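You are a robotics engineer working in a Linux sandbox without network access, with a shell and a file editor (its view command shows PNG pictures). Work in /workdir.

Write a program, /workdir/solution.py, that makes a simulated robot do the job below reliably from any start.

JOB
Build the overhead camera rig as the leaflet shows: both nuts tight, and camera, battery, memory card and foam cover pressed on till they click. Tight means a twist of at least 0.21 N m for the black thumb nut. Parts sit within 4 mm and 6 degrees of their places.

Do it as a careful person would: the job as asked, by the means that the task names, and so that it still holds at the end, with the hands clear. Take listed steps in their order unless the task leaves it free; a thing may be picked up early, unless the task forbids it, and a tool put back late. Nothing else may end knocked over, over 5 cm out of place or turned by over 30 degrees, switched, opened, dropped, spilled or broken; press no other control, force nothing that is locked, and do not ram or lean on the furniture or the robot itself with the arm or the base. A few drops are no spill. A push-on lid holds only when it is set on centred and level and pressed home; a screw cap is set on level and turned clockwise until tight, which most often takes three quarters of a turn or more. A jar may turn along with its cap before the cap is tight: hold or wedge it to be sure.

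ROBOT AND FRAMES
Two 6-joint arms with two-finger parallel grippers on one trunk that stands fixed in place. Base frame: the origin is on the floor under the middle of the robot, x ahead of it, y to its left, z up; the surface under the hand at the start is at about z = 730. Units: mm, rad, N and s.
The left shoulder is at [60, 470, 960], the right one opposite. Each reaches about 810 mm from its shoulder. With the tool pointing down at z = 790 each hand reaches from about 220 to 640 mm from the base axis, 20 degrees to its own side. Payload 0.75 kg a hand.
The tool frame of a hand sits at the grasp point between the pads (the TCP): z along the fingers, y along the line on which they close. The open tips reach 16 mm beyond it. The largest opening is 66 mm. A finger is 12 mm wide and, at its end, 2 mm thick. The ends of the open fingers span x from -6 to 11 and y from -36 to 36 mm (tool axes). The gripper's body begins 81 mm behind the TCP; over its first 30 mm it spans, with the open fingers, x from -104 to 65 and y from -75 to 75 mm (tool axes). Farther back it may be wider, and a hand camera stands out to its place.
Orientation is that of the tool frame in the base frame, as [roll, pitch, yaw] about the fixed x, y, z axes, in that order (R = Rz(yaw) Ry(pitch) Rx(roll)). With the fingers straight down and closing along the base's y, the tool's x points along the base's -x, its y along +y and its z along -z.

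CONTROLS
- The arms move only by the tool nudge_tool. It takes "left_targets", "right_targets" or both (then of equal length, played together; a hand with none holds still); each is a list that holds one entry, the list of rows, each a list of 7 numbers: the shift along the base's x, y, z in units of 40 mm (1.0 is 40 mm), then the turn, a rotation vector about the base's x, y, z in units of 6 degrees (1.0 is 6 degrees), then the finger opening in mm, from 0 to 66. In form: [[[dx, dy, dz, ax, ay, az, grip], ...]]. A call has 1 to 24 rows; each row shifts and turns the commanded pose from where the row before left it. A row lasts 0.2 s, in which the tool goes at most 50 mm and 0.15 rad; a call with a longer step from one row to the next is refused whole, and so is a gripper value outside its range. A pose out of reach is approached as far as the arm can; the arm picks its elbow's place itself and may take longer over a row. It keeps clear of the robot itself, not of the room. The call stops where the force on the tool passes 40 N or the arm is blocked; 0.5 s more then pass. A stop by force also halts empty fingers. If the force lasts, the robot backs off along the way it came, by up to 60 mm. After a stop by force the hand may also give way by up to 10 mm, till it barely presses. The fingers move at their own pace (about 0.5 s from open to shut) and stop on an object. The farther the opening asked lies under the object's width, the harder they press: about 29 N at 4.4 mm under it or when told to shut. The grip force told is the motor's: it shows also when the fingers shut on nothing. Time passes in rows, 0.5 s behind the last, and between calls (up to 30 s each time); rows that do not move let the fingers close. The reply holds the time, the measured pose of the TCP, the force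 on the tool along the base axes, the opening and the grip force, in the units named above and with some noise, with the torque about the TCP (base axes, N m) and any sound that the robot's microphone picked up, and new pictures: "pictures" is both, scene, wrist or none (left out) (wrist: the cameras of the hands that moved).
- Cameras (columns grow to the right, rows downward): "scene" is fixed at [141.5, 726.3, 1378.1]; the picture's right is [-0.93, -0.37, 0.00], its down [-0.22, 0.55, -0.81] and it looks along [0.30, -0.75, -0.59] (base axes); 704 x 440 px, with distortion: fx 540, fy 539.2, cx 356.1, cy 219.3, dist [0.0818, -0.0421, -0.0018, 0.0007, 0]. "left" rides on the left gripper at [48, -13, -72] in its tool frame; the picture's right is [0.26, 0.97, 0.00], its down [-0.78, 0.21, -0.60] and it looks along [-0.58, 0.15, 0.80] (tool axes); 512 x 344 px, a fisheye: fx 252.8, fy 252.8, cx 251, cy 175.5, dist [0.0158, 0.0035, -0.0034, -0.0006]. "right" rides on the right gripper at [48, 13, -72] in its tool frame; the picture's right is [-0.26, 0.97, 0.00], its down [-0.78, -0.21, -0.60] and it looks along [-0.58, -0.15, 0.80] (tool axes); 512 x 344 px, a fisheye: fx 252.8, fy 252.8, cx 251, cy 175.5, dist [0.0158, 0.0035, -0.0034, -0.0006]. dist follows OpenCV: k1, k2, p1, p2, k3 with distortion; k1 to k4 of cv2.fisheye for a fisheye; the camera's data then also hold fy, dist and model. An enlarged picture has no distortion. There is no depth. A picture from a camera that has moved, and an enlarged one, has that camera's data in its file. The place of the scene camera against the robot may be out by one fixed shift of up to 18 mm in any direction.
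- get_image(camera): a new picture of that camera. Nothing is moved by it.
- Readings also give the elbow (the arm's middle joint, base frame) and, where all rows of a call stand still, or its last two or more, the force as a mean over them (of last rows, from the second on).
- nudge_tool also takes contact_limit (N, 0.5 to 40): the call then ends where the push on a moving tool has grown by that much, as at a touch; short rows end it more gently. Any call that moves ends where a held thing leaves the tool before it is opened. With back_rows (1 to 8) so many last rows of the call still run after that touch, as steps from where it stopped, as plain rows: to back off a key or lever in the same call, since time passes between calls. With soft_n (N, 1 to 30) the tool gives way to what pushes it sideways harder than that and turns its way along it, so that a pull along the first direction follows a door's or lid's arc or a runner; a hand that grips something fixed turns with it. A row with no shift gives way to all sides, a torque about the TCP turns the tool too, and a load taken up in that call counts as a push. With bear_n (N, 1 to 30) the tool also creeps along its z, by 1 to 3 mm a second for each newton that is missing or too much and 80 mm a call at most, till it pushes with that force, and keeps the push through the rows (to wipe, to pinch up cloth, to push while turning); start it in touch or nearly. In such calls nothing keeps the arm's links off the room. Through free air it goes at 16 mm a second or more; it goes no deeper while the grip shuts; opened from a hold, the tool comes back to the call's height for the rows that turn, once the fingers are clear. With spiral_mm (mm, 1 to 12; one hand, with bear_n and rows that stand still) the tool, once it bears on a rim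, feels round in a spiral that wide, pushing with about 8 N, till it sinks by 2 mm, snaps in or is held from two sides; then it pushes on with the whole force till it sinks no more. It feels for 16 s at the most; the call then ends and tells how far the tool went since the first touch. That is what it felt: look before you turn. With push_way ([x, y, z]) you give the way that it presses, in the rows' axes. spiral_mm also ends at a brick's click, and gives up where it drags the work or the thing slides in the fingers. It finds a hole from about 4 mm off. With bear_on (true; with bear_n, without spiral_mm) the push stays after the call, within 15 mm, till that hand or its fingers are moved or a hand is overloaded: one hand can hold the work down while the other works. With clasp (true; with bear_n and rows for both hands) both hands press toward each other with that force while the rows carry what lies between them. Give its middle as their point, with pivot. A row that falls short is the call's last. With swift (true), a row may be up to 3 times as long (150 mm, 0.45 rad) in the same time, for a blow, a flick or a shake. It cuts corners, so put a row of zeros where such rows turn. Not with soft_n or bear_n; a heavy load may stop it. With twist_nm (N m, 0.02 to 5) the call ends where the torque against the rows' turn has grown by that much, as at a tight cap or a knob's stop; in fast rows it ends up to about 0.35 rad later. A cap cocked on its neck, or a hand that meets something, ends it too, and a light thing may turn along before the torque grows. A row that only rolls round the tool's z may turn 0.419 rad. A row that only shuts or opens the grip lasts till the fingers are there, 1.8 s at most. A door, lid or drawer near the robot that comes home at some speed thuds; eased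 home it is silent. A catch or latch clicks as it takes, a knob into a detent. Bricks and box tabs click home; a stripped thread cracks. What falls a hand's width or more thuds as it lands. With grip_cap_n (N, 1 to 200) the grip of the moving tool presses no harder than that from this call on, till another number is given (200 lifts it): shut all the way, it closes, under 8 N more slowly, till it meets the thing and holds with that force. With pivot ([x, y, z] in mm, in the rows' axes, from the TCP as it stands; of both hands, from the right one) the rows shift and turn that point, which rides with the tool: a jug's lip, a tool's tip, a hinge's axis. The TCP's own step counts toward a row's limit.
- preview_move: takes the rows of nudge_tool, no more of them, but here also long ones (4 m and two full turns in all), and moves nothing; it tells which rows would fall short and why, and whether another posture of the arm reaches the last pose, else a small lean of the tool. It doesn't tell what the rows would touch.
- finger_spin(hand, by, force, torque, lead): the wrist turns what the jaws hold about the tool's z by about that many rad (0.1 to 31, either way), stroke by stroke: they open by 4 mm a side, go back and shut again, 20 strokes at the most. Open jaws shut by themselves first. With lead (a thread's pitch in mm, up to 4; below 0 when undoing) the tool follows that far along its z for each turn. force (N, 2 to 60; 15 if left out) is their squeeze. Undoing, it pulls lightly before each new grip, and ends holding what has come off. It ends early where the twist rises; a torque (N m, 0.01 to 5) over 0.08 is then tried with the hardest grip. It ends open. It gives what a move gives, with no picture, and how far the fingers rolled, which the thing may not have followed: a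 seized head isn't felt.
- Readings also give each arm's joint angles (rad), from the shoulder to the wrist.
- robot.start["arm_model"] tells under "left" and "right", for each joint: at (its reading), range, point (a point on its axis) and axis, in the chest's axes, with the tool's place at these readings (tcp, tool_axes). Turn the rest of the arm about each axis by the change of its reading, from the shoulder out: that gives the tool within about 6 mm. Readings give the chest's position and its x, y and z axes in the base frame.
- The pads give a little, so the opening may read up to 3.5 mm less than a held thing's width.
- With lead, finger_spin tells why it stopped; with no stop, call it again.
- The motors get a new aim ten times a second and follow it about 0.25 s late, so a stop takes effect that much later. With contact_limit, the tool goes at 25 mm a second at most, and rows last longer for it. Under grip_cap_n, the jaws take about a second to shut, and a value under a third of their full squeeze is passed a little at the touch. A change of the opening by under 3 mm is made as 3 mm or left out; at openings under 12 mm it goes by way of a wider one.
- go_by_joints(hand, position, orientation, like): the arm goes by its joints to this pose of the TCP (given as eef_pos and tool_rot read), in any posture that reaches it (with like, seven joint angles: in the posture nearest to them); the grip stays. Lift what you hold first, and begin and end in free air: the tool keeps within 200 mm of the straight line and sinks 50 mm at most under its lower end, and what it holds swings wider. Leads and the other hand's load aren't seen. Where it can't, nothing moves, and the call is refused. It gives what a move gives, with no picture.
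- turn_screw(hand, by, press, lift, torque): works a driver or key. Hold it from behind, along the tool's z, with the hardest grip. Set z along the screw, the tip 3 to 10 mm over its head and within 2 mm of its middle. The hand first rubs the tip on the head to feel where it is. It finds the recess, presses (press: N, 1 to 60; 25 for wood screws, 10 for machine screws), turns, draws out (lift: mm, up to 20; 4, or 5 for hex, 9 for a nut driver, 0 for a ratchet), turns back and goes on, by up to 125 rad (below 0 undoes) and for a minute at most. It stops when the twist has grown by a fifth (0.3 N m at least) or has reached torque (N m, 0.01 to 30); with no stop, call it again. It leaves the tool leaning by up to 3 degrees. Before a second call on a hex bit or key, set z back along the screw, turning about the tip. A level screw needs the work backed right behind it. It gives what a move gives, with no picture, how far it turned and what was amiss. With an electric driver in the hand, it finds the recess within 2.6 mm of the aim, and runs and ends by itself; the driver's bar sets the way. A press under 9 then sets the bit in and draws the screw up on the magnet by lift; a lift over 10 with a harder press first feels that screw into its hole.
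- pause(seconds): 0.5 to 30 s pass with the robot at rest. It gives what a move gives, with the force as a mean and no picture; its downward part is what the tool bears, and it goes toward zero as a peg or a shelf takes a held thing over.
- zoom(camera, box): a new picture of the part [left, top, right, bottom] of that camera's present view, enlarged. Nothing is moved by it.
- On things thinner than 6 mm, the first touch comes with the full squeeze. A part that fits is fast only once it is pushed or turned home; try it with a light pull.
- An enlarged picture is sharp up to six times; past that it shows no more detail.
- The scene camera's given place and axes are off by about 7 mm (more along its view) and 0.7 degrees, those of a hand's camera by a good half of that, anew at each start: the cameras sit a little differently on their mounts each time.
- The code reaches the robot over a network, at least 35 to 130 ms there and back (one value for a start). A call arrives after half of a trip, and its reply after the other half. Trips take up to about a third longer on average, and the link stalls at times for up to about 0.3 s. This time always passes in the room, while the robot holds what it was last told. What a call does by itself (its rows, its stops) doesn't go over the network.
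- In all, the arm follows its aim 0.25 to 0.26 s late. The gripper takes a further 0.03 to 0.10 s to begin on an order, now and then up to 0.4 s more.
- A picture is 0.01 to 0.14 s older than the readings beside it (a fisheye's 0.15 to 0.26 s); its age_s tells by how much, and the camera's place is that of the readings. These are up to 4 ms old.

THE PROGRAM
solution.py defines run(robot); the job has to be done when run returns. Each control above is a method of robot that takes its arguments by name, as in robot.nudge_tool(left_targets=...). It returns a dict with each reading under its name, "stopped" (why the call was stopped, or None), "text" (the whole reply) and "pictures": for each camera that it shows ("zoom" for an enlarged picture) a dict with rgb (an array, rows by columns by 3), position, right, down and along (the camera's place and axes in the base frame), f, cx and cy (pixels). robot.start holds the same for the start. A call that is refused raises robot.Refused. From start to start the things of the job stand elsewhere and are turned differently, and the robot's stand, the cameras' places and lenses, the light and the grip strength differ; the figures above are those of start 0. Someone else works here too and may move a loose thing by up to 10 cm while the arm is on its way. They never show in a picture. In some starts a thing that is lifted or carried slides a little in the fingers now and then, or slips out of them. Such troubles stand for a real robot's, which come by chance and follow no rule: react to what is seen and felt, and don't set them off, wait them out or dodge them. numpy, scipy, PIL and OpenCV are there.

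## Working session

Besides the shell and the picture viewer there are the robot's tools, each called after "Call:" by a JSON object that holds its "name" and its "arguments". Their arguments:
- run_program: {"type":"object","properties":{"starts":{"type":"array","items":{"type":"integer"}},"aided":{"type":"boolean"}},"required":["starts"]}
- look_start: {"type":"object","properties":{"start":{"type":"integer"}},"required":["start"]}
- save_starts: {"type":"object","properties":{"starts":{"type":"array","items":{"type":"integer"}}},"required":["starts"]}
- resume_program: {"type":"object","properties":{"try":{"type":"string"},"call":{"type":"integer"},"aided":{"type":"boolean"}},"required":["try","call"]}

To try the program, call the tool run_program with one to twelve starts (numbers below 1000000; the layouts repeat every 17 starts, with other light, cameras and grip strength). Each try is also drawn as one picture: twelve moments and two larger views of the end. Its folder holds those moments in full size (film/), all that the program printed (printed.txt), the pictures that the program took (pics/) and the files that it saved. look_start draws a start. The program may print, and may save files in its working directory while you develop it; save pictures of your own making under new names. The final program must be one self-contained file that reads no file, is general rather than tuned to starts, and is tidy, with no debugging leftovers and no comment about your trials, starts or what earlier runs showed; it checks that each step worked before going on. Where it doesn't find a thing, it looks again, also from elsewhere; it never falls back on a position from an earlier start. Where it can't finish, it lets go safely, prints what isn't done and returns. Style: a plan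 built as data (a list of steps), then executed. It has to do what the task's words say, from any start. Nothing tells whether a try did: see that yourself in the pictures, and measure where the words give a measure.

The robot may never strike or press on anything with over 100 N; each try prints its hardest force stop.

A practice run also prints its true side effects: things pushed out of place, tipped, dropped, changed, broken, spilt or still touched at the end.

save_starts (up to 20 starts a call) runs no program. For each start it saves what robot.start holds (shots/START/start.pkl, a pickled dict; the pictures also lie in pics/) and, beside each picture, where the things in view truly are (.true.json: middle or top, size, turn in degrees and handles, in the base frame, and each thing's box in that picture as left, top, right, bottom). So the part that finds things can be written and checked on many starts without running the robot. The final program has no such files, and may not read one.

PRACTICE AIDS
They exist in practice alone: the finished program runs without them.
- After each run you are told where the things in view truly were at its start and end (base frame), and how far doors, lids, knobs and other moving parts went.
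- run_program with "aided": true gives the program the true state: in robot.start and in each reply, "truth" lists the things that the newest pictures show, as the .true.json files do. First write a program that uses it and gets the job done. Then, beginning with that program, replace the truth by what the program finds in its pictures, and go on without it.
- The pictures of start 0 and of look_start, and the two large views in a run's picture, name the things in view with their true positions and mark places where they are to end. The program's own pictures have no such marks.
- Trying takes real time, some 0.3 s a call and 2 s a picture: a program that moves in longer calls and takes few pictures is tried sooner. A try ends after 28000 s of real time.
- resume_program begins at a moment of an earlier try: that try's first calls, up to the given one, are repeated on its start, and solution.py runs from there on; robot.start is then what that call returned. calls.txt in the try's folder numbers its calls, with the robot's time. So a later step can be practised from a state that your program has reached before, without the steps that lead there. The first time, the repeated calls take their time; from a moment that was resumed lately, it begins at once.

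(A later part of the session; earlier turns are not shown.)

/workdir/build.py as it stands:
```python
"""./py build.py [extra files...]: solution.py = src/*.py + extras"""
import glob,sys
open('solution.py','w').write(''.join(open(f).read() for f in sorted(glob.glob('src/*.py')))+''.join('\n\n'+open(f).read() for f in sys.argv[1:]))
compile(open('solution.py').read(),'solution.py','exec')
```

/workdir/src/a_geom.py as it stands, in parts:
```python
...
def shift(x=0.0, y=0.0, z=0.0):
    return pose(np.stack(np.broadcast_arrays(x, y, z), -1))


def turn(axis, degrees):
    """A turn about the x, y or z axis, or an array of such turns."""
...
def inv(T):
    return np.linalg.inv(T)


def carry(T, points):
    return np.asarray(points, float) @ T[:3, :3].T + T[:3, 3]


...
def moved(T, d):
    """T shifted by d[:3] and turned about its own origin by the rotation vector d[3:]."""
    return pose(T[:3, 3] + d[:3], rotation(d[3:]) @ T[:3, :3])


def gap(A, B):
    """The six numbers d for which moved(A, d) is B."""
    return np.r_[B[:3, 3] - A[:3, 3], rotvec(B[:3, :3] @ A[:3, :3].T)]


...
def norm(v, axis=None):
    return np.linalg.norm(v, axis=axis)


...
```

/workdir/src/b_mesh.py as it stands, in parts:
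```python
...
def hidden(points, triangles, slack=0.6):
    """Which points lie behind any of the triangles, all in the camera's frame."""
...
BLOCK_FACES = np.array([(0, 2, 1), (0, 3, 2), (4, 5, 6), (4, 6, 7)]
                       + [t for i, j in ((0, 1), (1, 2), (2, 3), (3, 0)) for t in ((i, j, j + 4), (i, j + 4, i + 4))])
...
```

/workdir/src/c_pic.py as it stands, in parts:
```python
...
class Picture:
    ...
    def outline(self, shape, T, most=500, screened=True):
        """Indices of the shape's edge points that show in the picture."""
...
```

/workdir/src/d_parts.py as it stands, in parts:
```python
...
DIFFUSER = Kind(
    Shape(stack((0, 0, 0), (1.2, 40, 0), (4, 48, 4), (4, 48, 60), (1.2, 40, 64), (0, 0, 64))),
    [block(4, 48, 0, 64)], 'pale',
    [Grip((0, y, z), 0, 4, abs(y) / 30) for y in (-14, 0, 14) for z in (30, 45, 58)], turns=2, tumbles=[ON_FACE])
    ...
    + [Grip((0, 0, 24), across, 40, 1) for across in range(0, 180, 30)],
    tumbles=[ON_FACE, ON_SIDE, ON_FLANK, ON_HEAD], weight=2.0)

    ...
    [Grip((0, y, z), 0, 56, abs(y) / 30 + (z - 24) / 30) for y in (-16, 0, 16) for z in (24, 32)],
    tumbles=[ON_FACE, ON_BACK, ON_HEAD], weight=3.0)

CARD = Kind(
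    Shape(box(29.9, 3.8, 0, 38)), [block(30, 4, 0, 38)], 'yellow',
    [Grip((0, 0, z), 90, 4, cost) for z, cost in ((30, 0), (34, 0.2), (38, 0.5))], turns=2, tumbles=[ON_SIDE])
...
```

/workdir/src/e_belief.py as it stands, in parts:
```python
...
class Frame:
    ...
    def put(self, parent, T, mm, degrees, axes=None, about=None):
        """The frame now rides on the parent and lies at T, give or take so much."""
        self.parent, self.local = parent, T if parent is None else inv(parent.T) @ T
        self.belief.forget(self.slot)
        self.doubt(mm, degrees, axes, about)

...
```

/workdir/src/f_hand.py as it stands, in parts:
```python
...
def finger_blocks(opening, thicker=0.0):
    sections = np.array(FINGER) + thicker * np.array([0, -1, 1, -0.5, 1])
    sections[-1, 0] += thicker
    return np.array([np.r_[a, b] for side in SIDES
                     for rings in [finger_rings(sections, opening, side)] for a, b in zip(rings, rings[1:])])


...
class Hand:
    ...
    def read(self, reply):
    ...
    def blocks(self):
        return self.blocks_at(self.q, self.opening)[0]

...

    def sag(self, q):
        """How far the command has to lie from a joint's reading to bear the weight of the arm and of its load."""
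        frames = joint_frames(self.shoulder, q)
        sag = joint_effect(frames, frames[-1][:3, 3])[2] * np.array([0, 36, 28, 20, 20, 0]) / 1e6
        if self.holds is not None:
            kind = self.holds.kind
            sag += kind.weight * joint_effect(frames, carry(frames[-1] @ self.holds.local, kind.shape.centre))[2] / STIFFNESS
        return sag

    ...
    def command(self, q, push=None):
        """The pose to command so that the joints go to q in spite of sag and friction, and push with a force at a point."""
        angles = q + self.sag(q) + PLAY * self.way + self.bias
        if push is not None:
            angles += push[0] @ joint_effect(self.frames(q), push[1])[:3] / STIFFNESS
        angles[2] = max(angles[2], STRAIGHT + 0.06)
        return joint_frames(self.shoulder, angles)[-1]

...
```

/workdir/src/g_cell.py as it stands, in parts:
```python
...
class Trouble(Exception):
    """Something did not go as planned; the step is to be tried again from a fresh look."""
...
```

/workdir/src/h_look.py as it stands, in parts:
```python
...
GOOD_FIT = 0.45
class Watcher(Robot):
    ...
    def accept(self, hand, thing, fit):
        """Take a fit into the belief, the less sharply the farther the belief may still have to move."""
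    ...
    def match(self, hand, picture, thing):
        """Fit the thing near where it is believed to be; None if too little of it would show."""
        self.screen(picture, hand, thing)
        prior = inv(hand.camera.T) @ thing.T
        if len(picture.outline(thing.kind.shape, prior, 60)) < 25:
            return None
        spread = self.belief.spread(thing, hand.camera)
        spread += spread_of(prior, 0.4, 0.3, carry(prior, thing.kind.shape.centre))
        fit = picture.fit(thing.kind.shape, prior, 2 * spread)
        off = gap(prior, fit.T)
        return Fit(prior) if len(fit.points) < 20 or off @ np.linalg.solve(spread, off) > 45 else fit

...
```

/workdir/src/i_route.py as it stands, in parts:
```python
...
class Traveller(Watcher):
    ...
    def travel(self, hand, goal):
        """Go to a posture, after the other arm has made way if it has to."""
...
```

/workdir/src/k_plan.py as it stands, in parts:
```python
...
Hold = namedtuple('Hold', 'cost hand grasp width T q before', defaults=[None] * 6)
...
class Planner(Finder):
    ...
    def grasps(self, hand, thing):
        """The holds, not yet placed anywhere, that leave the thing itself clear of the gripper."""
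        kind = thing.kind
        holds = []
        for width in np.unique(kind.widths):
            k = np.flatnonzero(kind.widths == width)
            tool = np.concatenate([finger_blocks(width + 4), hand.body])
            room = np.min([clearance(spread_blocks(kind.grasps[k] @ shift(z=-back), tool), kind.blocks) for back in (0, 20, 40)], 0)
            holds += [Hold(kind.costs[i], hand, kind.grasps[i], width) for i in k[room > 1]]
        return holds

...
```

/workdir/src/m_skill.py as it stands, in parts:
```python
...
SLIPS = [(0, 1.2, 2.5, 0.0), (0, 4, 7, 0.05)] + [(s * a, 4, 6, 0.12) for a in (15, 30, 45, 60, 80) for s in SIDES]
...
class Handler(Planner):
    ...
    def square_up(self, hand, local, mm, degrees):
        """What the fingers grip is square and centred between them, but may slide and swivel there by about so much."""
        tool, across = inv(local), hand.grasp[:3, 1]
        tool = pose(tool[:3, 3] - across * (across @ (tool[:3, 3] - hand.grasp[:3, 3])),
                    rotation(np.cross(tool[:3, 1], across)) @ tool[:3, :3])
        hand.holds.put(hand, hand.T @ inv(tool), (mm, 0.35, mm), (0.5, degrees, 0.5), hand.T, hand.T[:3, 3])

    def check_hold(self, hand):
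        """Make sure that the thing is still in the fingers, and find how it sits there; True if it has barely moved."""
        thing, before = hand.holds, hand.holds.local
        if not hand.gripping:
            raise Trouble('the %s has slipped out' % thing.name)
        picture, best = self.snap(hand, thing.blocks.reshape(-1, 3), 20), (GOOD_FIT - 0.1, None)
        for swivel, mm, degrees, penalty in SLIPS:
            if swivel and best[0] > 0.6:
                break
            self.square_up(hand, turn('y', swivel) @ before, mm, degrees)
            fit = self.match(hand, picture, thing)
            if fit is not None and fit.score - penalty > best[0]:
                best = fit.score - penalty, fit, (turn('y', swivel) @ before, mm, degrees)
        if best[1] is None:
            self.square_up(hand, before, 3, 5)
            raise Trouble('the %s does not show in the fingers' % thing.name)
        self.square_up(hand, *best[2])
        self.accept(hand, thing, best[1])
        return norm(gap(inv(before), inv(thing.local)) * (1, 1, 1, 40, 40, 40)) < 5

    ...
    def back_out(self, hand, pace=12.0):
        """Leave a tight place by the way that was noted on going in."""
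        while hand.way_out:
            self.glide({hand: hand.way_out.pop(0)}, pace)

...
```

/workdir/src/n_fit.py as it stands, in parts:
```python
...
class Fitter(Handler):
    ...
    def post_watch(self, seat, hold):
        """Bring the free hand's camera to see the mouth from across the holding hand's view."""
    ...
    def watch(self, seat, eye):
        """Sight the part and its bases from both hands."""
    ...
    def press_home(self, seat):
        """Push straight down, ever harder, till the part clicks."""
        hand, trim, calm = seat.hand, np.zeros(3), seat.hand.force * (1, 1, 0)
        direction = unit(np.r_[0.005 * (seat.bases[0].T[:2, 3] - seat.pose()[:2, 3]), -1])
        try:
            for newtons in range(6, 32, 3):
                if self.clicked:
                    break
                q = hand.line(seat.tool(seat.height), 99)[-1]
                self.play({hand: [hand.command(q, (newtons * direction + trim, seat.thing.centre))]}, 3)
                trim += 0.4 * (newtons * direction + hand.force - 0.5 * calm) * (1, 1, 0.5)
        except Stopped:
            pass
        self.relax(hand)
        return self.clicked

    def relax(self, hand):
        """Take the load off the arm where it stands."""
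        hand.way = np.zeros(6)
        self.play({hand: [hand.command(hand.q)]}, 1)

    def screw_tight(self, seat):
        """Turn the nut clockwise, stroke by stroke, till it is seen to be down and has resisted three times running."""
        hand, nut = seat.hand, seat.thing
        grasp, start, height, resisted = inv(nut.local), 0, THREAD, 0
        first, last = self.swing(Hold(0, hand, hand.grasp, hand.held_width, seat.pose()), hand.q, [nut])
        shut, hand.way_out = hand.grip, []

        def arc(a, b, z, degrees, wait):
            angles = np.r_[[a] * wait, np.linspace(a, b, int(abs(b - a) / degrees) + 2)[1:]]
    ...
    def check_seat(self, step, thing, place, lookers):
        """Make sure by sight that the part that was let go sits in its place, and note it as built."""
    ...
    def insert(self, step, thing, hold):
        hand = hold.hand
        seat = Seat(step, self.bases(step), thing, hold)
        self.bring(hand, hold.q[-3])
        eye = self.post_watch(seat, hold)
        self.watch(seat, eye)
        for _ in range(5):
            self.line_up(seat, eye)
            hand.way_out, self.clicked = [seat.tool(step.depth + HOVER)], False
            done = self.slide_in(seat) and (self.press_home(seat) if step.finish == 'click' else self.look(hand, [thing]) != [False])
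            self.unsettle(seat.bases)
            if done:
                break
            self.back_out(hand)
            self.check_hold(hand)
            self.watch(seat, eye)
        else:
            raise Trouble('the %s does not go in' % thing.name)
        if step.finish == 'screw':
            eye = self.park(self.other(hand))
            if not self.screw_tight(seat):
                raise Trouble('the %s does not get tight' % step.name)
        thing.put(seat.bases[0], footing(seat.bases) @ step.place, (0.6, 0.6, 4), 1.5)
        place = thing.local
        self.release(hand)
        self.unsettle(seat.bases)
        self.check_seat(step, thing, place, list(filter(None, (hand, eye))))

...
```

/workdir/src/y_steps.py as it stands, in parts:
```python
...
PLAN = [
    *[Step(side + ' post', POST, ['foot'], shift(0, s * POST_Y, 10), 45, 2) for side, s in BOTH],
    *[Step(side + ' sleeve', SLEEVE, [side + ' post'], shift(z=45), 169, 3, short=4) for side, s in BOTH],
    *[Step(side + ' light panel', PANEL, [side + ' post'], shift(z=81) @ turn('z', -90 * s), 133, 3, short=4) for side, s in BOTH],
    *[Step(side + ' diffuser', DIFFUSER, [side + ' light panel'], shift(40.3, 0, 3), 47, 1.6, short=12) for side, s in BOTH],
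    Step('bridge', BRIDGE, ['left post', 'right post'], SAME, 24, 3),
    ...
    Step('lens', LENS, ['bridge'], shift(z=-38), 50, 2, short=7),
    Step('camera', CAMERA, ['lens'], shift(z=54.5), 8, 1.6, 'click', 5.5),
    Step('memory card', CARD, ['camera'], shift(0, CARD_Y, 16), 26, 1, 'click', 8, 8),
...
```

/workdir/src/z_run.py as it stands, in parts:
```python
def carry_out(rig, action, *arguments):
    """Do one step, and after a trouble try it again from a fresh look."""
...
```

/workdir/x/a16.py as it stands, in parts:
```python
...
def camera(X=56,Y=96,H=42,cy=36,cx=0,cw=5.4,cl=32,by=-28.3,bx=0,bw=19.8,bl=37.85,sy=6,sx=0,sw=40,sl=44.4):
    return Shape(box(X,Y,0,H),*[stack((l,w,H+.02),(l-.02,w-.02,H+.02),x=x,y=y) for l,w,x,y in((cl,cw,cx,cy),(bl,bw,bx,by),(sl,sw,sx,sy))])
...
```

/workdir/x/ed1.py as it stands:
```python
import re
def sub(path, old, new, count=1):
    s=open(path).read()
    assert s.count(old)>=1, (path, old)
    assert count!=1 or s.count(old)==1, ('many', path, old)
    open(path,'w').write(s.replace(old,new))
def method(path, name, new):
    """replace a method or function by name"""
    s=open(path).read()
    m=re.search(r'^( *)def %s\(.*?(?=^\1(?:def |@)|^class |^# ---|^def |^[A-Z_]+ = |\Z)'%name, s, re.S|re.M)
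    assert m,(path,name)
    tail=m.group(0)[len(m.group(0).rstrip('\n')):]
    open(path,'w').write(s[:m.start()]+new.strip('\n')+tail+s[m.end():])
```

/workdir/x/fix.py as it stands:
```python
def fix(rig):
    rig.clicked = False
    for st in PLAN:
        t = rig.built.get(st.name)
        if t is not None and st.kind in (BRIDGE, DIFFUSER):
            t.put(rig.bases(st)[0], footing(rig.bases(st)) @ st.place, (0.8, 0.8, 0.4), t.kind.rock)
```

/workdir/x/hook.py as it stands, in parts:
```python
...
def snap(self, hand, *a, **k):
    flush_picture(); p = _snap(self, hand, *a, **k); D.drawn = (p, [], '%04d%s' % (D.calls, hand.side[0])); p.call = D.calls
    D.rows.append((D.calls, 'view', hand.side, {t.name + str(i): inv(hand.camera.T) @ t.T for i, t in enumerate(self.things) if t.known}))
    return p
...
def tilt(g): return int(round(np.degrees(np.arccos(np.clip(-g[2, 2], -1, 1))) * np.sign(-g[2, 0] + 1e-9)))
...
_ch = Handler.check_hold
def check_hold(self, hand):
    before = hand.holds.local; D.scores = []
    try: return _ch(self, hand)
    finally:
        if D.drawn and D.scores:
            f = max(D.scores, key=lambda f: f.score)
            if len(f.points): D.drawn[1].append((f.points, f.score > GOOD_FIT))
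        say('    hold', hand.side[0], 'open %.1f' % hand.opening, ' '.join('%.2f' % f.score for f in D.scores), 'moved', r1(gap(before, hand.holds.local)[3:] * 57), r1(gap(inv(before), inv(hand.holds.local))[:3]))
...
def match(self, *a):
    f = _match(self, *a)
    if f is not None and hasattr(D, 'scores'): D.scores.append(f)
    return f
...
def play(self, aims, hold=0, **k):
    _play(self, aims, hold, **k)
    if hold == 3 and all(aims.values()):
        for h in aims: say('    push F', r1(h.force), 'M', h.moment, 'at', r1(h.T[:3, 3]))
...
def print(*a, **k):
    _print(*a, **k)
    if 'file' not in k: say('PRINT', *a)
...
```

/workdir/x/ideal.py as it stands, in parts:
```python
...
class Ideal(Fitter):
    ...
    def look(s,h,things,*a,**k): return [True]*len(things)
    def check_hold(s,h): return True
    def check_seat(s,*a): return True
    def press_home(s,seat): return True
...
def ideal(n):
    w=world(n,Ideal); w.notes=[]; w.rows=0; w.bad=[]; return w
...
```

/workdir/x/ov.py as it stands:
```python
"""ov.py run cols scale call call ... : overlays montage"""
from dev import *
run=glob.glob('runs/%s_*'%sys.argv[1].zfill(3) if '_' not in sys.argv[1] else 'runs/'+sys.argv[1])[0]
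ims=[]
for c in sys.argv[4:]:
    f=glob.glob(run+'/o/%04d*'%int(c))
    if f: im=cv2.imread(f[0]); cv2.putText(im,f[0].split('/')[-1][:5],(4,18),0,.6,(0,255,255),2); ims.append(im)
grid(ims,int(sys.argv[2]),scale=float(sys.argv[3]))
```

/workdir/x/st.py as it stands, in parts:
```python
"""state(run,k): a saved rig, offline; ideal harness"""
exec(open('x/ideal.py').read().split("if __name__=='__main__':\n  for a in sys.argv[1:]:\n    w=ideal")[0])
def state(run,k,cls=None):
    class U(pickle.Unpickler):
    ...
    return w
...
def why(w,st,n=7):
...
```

```bash
cd /workdir && cat > x/ed2.py <<'EOF'
exec(open('x/ed1.py').read())
F='src/n_fit.py'
sub('src/f_hand.py', "    def sag(self, q):", '''    def hides(self, kind, local, width):
        """Whether the fingers hide most of a part, held so, from the hand's own camera."""
        view = inv(self.camera.local)
        fingers = carry(view, finger_blocks(width, 1.2))[:, BLOCK_FACES].reshape(-1, 3, 3)
        return hidden(carry(view @ local, kind.shape.points[::9]), fingers).mean() > 0.62

    def sag(self, q):''')
sub('src/h_look.py', """        if len(picture.outline(thing.kind.shape, prior, 60)) < 25:
""", """        if (len(picture.outline(thing.kind.shape, prior, 60)) < 25
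                or (thing is hand.holds and hand.hides(thing.kind, thing.local, hand.held_width))):
""")
sub('src/k_plan.py', """            holds += [Hold(kind.costs[i], hand, kind.grasps[i], width) for i in k[room > 1]]
""", """            holds += [Hold(kind.costs[i] + 0.8 * hand.hides(kind, inv(kind.grasps[i]), width), hand, kind.grasps[i], width)
                      for i in k[room > 1]]
""")
method('src/m_skill.py', 'check_hold', '''
    def check_hold(self, hand, eye=None):
        """Make sure that the thing is still in the fingers, and find how it sits there; True if it has barely moved.
        Where the fingers hide it from their own camera, the eye of the other hand looks, if it is at hand."""
        thing, before = hand.holds, hand.holds.local
        if not hand.gripping:
            raise Trouble('the %s has slipped out' % thing.name)
        eye = eye if hand.hides(thing.kind, before, hand.held_width) else hand
        if eye is None:
            self.square_up(hand, before, 1.5, 3)
            return True
        picture, best = self.snap(eye, thing.blocks.reshape(-1, 3), 20), (GOOD_FIT - 0.1, None)
        for swivel, mm, degrees, penalty in SLIPS:
            if swivel and best[0] > 0.6:
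                break
            self.square_up(hand, turn('y', swivel) @ before, mm, degrees)
            fit = self.match(eye, picture, thing)
            if fit is not None and fit.score - penalty > best[0]:
                best = fit.score - penalty, fit, (turn('y', swivel) @ before, mm, degrees)
        if best[1] is None:
            self.square_up(hand, before, 3, 5)
            raise Trouble('the %s does not show in the fingers' % thing.name)
        self.square_up(hand, *best[2])
        self.accept(eye, thing, best[1])
        return norm(gap(inv(before), inv(thing.local)) * (1, 1, 1, 40, 40, 40)) < 5
''')
sub(F, """        eye = self.post_watch(seat, hold)
        self.watch(seat, eye)
        for _ in range(5):
""", """        eye = self.post_watch(seat, hold)
        for _ in range(5):
            self.check_hold(hand, eye)
            self.watch(seat, eye)
""")
sub(F, """            self.back_out(hand)
            self.check_hold(hand)
            self.watch(seat, eye)
""", """            self.back_out(hand)
""")
sub(F, """        self.relax(hand)
        return self.clicked
""", """        hand.way = np.zeros(6)
        self.play({hand: [hand.command(hand.q, (3 * direction, seat.thing.centre))]}, 1)
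        return self.clicked
""")
s=open(F).read(); a=s.index('    def relax('); b=s.index('    def screw_tight'); open(F,'w').write(s[:a]+s[b:])
sub('src/d_parts.py', "ON_HEAD], weight=2.0)", "ON_HEAD], weight=2.2)")
sub('src/d_parts.py', "ON_HEAD], weight=3.0)", "ON_HEAD], weight=2.5)")
sub('src/y_steps.py', "shift(z=54.5), 8", "shift(z=55), 8")
sub('x/hook.py', "def check_hold(self, hand):", "def check_hold(self, hand, eye=None):")
sub('x/hook.py', "return _ch(self, hand)", "return _ch(self, hand, eye)")
sub('x/ideal.py', "def check_hold(s,h): return True", "def check_hold(s,h,e=None): return True")
sub('x/ideal.py', "def check_seat(s,*a): return True", "def check_seat(s,st,t,p,l): t.name=st.name; t.built=True; s.built[st.name]=t; t.put(t.parent,t.T,.5,.5)")
EOF
./py x/ed2.py; cat > x/n3.py <<'EOF'
exec(open('x/st.py').read())
w=state(38,15)
for k in (CARD,DIFFUSER): print([sum(w.right.hides(k,inv(g),4) for g in k.grasps if abs(tilt(g)-a)<1) for a in range(-90,91,15)])
for st in PLAN[13:15]:
    why(w,st,7); w.notes=[]; carry_out(w,w.mount,st); print('==>',w.notes)
EOF
./py x/n3.py | cut -c1-200;  ./py build.py x/hook.py x/fix.py
```

```text
[np.int64(3), np.int64(3), np.int64(3), np.int64(3), np.int64(3), np.int64(1), np.int64(0), np.int64(0), np.int64(0), np.int64(0), np.int64(0), np.int64(0), np.int64(0)]
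[np.int64(3), np.int64(5), np.int64(5), np.int64(5), np.int64(5), np.int64(3), np.int64(3), np.int64(2), np.int64(1), np.int64(1), np.int64(0), np.int64(0), np.int64(0)]
memory card at [ 584.06 -362.09  747.78] -1 seat [515.01 -35.77 984.33] near [('tray', array([ 0., -0.])), ('microphone', array([ 0., 50.])), ('battery', array([ -0., -50.]))]
  left firsts  (0)
  left lasts  0,34,90/-75/1.3 0,38,90/83/1.3 0,38,90/-75/1.4 0,38,90/-82/1.4 0,38,90/75/1.5 0,34,90/75/1.8 0,34,90/83/2.1 (12)
  right firsts 0,34,90/0/0.7 0,34,90/60/0.7 0,34,90/8/0.8 0,34,90/-8/0.8 0,38,90/60/0.8 0,38,90/8/0.9 0,38,90/0/0.9 (43)
  right lasts  0,38,90/75/0.9 0,38,90/83/1.0 0,38,90/68/1.1 0,38,90/60/1.3 0,34,90/75/1.3 0,34,90/-68/1.4 0,34,90/-60/1.5 (27)
==> ['r60', 'c0.4']
battery at [ 583.77 -412.44  749.64] 0 seat [514.74 -99.96 980.17] near [('tray', array([ 0., 50.])), ('microphone', array([  0., 100.]))]
  left firsts  (0)
  left lasts   (0)
  right firsts 0,37,90/0/0.4 0,37,90/8/0.4 0,32,90/0/0.5 0,37,90/60/0.5 0,37,90/-8/0.5 0,32,90/60/0.5 0,37,90/15/0.5 (41)
  right lasts  0,37,90/-68/0.6 0,37,90/-60/0.7 0,41,90/-68/0.7 0,41,90/-60/0.8 0,41,90/-75/0.8 0,37,90/-75/0.8 0,41,90/-52/0.8 (22)
==> ['r68', 'c0.4']
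```

```bash
cd /workdir && cat > x/ed2.py <<'EOF'
exec(open('x/ed1.py').read())
F='src/n_fit.py'
method('src/m_skill.py', 'bring', '''
    def confirm_hold(self, hand, eye=None):
        if not self.check_hold(hand, eye):
            raise Trouble('the %s has moved in the fingers' % hand.holds.name)

    def bring(self, hand, q):
        self.travel(hand, q)
        self.confirm_hold(hand)
''')
sub(F, "            self.check_hold(hand, eye)\n", "            self.confirm_hold(hand, eye)\n")
sub(F, "        self.bring(hand, hold.q[-3])\n        eye", "        self.travel(hand, hold.q[-3])\n        eye")
EOF
./py x/ed2.py; ./py build.py x/hook.py x/fix.py
```

```text
(no output)
```

Call:
{"name": "resume_program", "arguments": {"try": "036_start3", "call": 1039}}

```text
start 3: the program ran to its end; ended at 1709 s after 163 calls; force stops 0; side effects: og camera is still touched; picture: runs/039_start3/film.png
truly, at the start (base frame, mm): rig foot middle [518.0, -70.0, 769.0], turned -90.0 degrees; rig post middle [588.0, 260.0, 854.0], turned -90.0 degrees; spacer sleeve middle [284.0, -42.0, 760.0], turned 157.0 degrees; light panel middle [482.0, 164.0, 767.0], turned 142.0 degrees; diffuser middle [363.0, 281.0, 778.0], turned -90.0 degrees; rig post middle [588.0, 180.0, 854.0], turned -90.0 degrees; spacer sleeve middle [290.0, -98.0, 760.0], turned 158.0 degrees; light panel middle [487.0, 282.0, 767.0], turned -76.0 degrees; diffuser middle [363.0, 231.0, 778.0], turned -90.0 degrees; camera bridge middle [368.0, -70.0, 769.0], turned -90.0 degrees; camera lens middle [482.0, -305.0, 773.0], turned -90.0 degrees; microphone middle [588.0, -310.0, 784.0], turned -90.0 degrees; black thumb nut middle [297.0, -174.0, 750.0], turned 136.0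 degrees; black thumb nut middle [296.0, -320.0, 750.0], turned 163.0 degrees; film camera middle [480.0, -451.0, 763.0], turned 111.0 degrees; camera battery middle [588.0, -410.0, 771.0], turned -90.0 degrees
truly, at the end (base frame, mm): rig foot middle [518.0, -70.0, 769.0], turned -90.0 degrees; rig post middle [518.0, 80.0, 859.0], turned -91.0 degrees; spacer sleeve middle [518.0, 80.0, 815.0], turned 180.0 degrees; light panel middle [518.0, -204.0, 858.0], turned 89.0 degrees; diffuser middle [518.0, 39.0, 869.0], turned -91.0 degrees; rig post middle [518.0, -219.0, 859.0], turned 179.0 degrees; spacer sleeve middle [518.0, -219.0, 815.0], turned -91.0 degrees; light panel middle [518.0, 65.0, 858.0], turned -91.0 degrees; diffuser middle [519.0, -178.0, 869.0], turned -91.0 degrees; camera bridge middle [518.0, -70.0, 955.0], turned -90.0 degrees; camera lens middle [511.0, -71.0, 935.0], turned -90.0 degrees; black thumb nut middle [518.0, 80.0, 958.0], turned 115.0 degrees; black thumb nut middle [518.0, -219.0, 958.0], turned 9.0 degrees; film camera middle [513.0, -46.0, 1001.0], turned 95.0 degrees; camera battery middle [588.0, -410.0, 771.0], turned -90.0 degrees; memory card middle [588.0, -360.0, 767.0], turned -90.0 degrees
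trouble: the camera is not where it was
trouble: the camera does not go in
trouble: stopped in row 5 (left hand): the arm was blocked; the commanded pose is now the measured one
^^^^^^^^^^^^^^^^^^^^^^^^^^^^^^^^^^^^^^^^^^^^^^^^^^^^^^^^
  File "solution.py", line 2128, in carry_out
    raise Lost('gave up after repeated trouble')
<run_path>.Lost: gave up after repeated trouble
```

```bash
cd /workdir; sed -n '/STEP 14/,$p' runs/039_start3/log.txt | grep -v "lead[0-9]\|glide" | cut -c1-170 | head -60
```

```text
1566.1 #1074 STEP 14 camera cpu 4
1566.1 #1074   pick camera at [ 474.8 -452.6  741.8]: right tilt -37 at [ 0.  0. 24.] w56 cost 0.2
1571.6 #1076     look r camera 0.90 (2.1,0.3)
1572.8 #1078     look r !camera 0.22 (1.7,0.2)
1572.8 #1079     look r !camera 0.41 (17.4,2.2)
1572.8 #1079 PRINT trouble: the camera is not where it was
1576.4 #1082     judge camera wide 0.94/0.95 0.93/0.95 0.89/0.87 [ 475. -452.  762.]
1576.4 #1083     judge camera close 0.85/0.88 0.85/0.88 0.74/0.72 [ 476. -451.  761.]
1576.4 #1083   scan right missing []
1576.4 #1083   pick camera at [ 475.1 -451.9  781.9]: right tilt 150 at [  0. -16.  24.] w56 cost 1.4
1584.2 #1085     look r camera 0.91 (2.6,0.2)
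1585.2 #1087     look r camera 0.86 (1.7,0.2)
1589.7 #1091     shut 55.9 (w 56) force 32.8
1591.0 #1093     hold r open 55.9 0.87 0.87 moved [ 1.2 -0.6  0.3] [0.5 0.7 2.1]
1591.0 #1093   hand_over camera at [ 475.9 -452.   807.2]: right tilt 149 at [  0.5 -15.6  27.8] w56 cost 1.1 -> left tilt 60 at [ 0. 16. 24.] w56 cost 4.9
1604.7 #1097     hold r open 55.9 0.87 0.87 moved [-0.2  0.6  0.4] [ 0.1 -0.1  0.4]
1611.2 #1099     look l camera 0.91 (0.7,1.0)
1612.2 #1101     look l camera 0.91 (0.2,0.3)
1615.2 #1103     shut 55.9 (w 56) force 33.0
1618.0 #1106     hold l open 55.9 0.85 0.86 moved [0.1 0.8 0.2] [-0.7  0.6  0.1]
1618.0 #1106   insert left tilt 61 at [-0.7 17.3 23.5] w56 cost 1.6
1626.8 #1109     hold l open 55.9 0.91 0.91 moved [-0.   0.1  0.1] [ 0.3 -0.4 -0.1]
1626.8 #1110     look l camera 0.91 (0.0,0.0); lens 0.60 (1.4,0.5); bridge 0.66 (1.3,0.0)
1626.8 #1111     look r camera 0.57 (0.6,0.5); lens 0.64 (1.4,0.4); bridge 0.62 (0.0,0.2)
1626.8 #1111    watch h 15.3 error [1.3  0.58]
1628.5 #1113     look l camera 0.89 (0.1,0.0); lens 0.59 (0.4,0.3); bridge 0.64 (0.5,0.0)
1628.5 #1114     look r !camera 0.43 (0.5,0.2); lens 0.64 (0.2,0.1); bridge 0.67 (0.1,0.1)
1628.5 #1114    watch h 8.6 error [1.47 0.38]
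1629.7 #1116     look l camera 0.88 (0.0,0.0); lens 0.57 (0.5,0.1)
1629.7 #1117     look r !camera 0.41 (0.5,0.2); lens 0.62 (0.1,0.1); bridge 0.66 (0.2,0.0)
1629.7 #1117    watch h 6.7 error [1.26 0.18]
1632.1 #1119    slide from 13.0 error [0.75 0.17]
1632.1 #1119    lowest -3.0
1641.1 #1125    slid False to 7.1 error [0.28 0.14]
1642.3 #1127     hold l open 55.9 0.89 0.89 moved [0.1 0.7 0. ] [0.1 0.  0.3]
1642.3 #1128     look l camera 0.86 (0.1,0.0); lens 0.58 (5.9,0.8); bridge 0.58 (2.4,1.6)
1642.3 #1129     look r !camera 0.44 (0.9,0.8); lens 0.53 (2.0,0.9); bridge 0.64 (1.1,0.9)
1642.3 #1129    watch h 4.1 error [4.88 1.11]
1644.0 #1131     look l camera 0.92 (0.1,0.1); lens 0.55 (1.6,0.1); bridge 0.54 (0.3,0.2)
1644.0 #1132     look r camera 0.53 (1.2,0.7); lens 0.63 (0.8,0.2); bridge 0.64 (0.3,0.3)
1644.0 #1132    watch h 11.5 error [3.85 1.02]
1645.5 #1134     look l camera 0.87 (0.1,0.0)
1645.5 #1135     look r !camera 0.36 (1.4,0.2); lens 0.60 (0.4,0.1); bridge 0.69 (0.1,0.1)
1645.5 #1135    watch h -0.9 error [2.83 1.07]
1647.5 #1137    slide from 8.3 error [0.52 0.15]
1647.5 #1137    lowest -3.0
1655.7 #1142    slid False to 6.4 error [0.97 0.14]
1656.6 #1144     hold l open 55.9 0.87 0.87 moved [0.2 0.8 0. ] [0.2 0.1 0.5]
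1656.6 #1145     look l camera 0.84 (0.1,0.1); lens 0.62 (1.6,0.9); bridge 0.60 (0.6,1.0)
1656.6 #1146     look r camera 0.46 (1.7,0.8); lens 0.66 (0.7,0.2); bridge 0.66 (0.3,0.3)
1656.6 #1146    watch h 9.9 error [2.47 1.02]
1658.3 #1148     look l camera 0.85 (0.1,0.0); lens 0.58 (0.7,0.1); bridge 0.64 (0.5,0.1)
1658.3 #1149     look r !camera 0.40 (0.4,0.1); lens 0.59 (0.1,0.1); bridge 0.70 (0.2,0.1)
1658.3 #1149    watch h 6.5 error [1.2  0.19]
1659.5 #1151     look l camera 0.86 (0.0,0.0); lens 0.61 (1.8,0.2); bridge 0.66 (0.3,0.1)
1659.5 #1152     look r !camera 0.44 (1.8,0.3); lens 0.66 (0.1,0.1); bridge 0.69 (0.1,0.1)
1659.5 #1152    watch h 9.9 error [0.58 0.2 ]
1659.5 #1152    slide from 17.9 error [0.58 0.2 ]
1659.5 #1152    lowest -3.0
1663.3 #1156    slid True to 4.7 error [1.2  0.49]
```

```bash
cd /workdir && sed -n '/#1076/,/#1079/p' runs/039_start3/log.txt | cut -c1-150; ./py x/ov.py 39 3 0.8 1076 1078 1079 1082 1083 1111
```

```text
1571.6 #1076     look r camera 0.90 (2.1,0.3)
1572.8 #1077     glide r err [ 6.1  9.3  8.3  0.1 -1.5  0.8] F [-0.7  3.2 11.3]
1572.8 #1078     look r !camera 0.22 (1.7,0.2)
1572.8 #1079     look r !camera 0.41 (17.4,2.2)
```

View /workdir/v/m1.png

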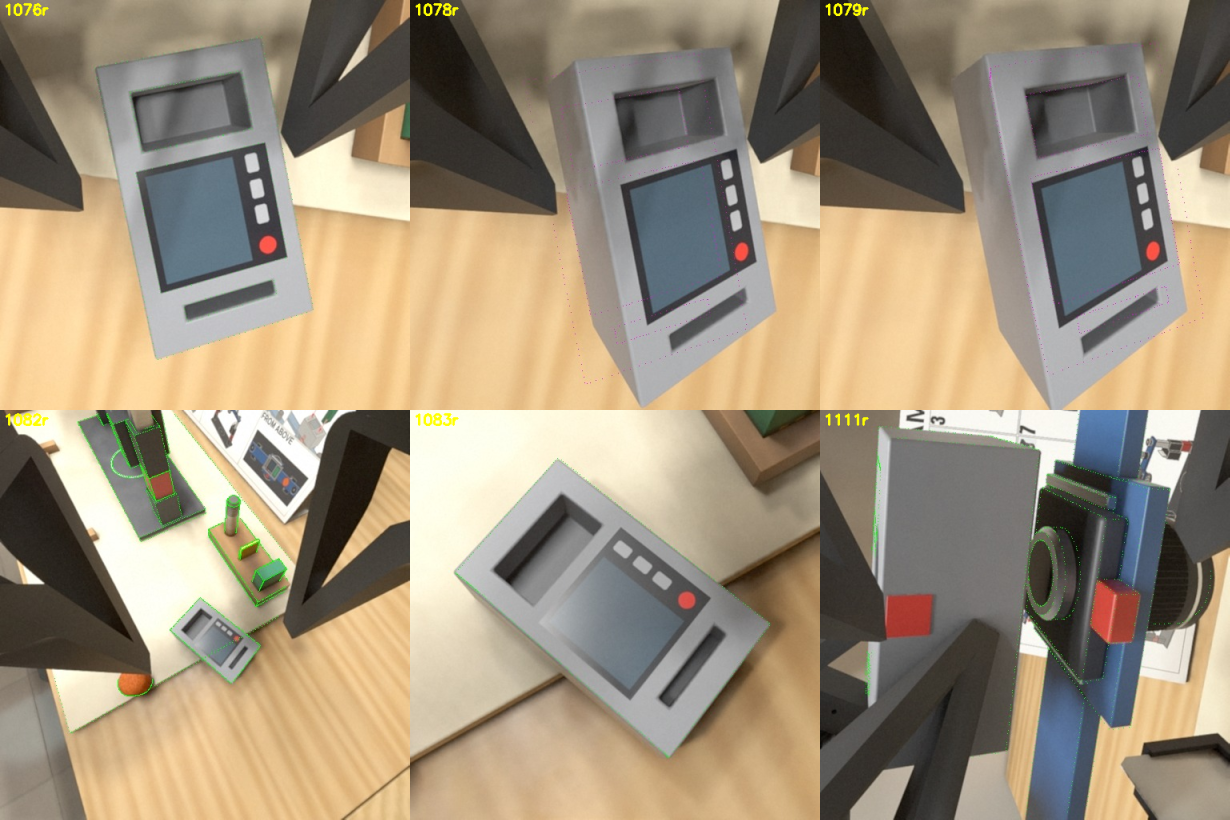

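```bash
cd /workdir && cat x/items.py; ./py x/ov.py 39 4 0.6 1093 1097 1099 1101 1106 1109 1110 1113
```

```text
from dev import *
from PIL import Image
G=globals(); load(sorted(glob.glob('src/*.py')), G)
def rundir(n): return glob.glob('runs/%03d_*'%n)[0] if isinstance(n,int) else 'runs/'+n
def picture(run, call):
    k=sorted(views(run)).index(call)-len(views(run)); f=sorted(glob.glob(rundir(run)+'/pics/*_zoom.png'),key=lambda n:int(n.split('/')[-1].split('_')[0]))[k][:-4]; d=json.load(open(f+'.json')); d['rgb']=np.array(Image.open(f+'.png').convert('RGB')); return Picture(d)
import functools
@functools.cache
def views(run): return {r[0]: r[3] for r in pickle.load(open(rundir(run)+'/rows.pkl','rb')) if r[1]=='view'}
def items(run, calls, ref, Tref, T):
    V=views(run); return [[picture(run,c), V[c][ref]@inv(Tref)@T] for c in calls]
def show(S, its, cols=3, scale=1): grid([flip(draw(i[0],[(S,i[1])],bright=1.2)) for i in its],cols,scale=scale)
def scale(run,its,calls,ref,Tref,point=(0,0,0)):
    V=views(run); A=[];b=[]
    for it,c in zip(its,calls):
        if it[2]<.5: continue
        C=Tref@inv(V[c][ref]); ray=C[:3,:3]@carry(it[1],point)
        A.append(np.c_[np.eye(3),-ray]); b.append(C[:3,3])
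    x,res=np.linalg.lstsq(np.concatenate(A),np.concatenate(b),rcond=None)[:2]; print('point',x[:3],'scale %.3f'%x[3],'rms',np.sqrt(res/len(A)))
```

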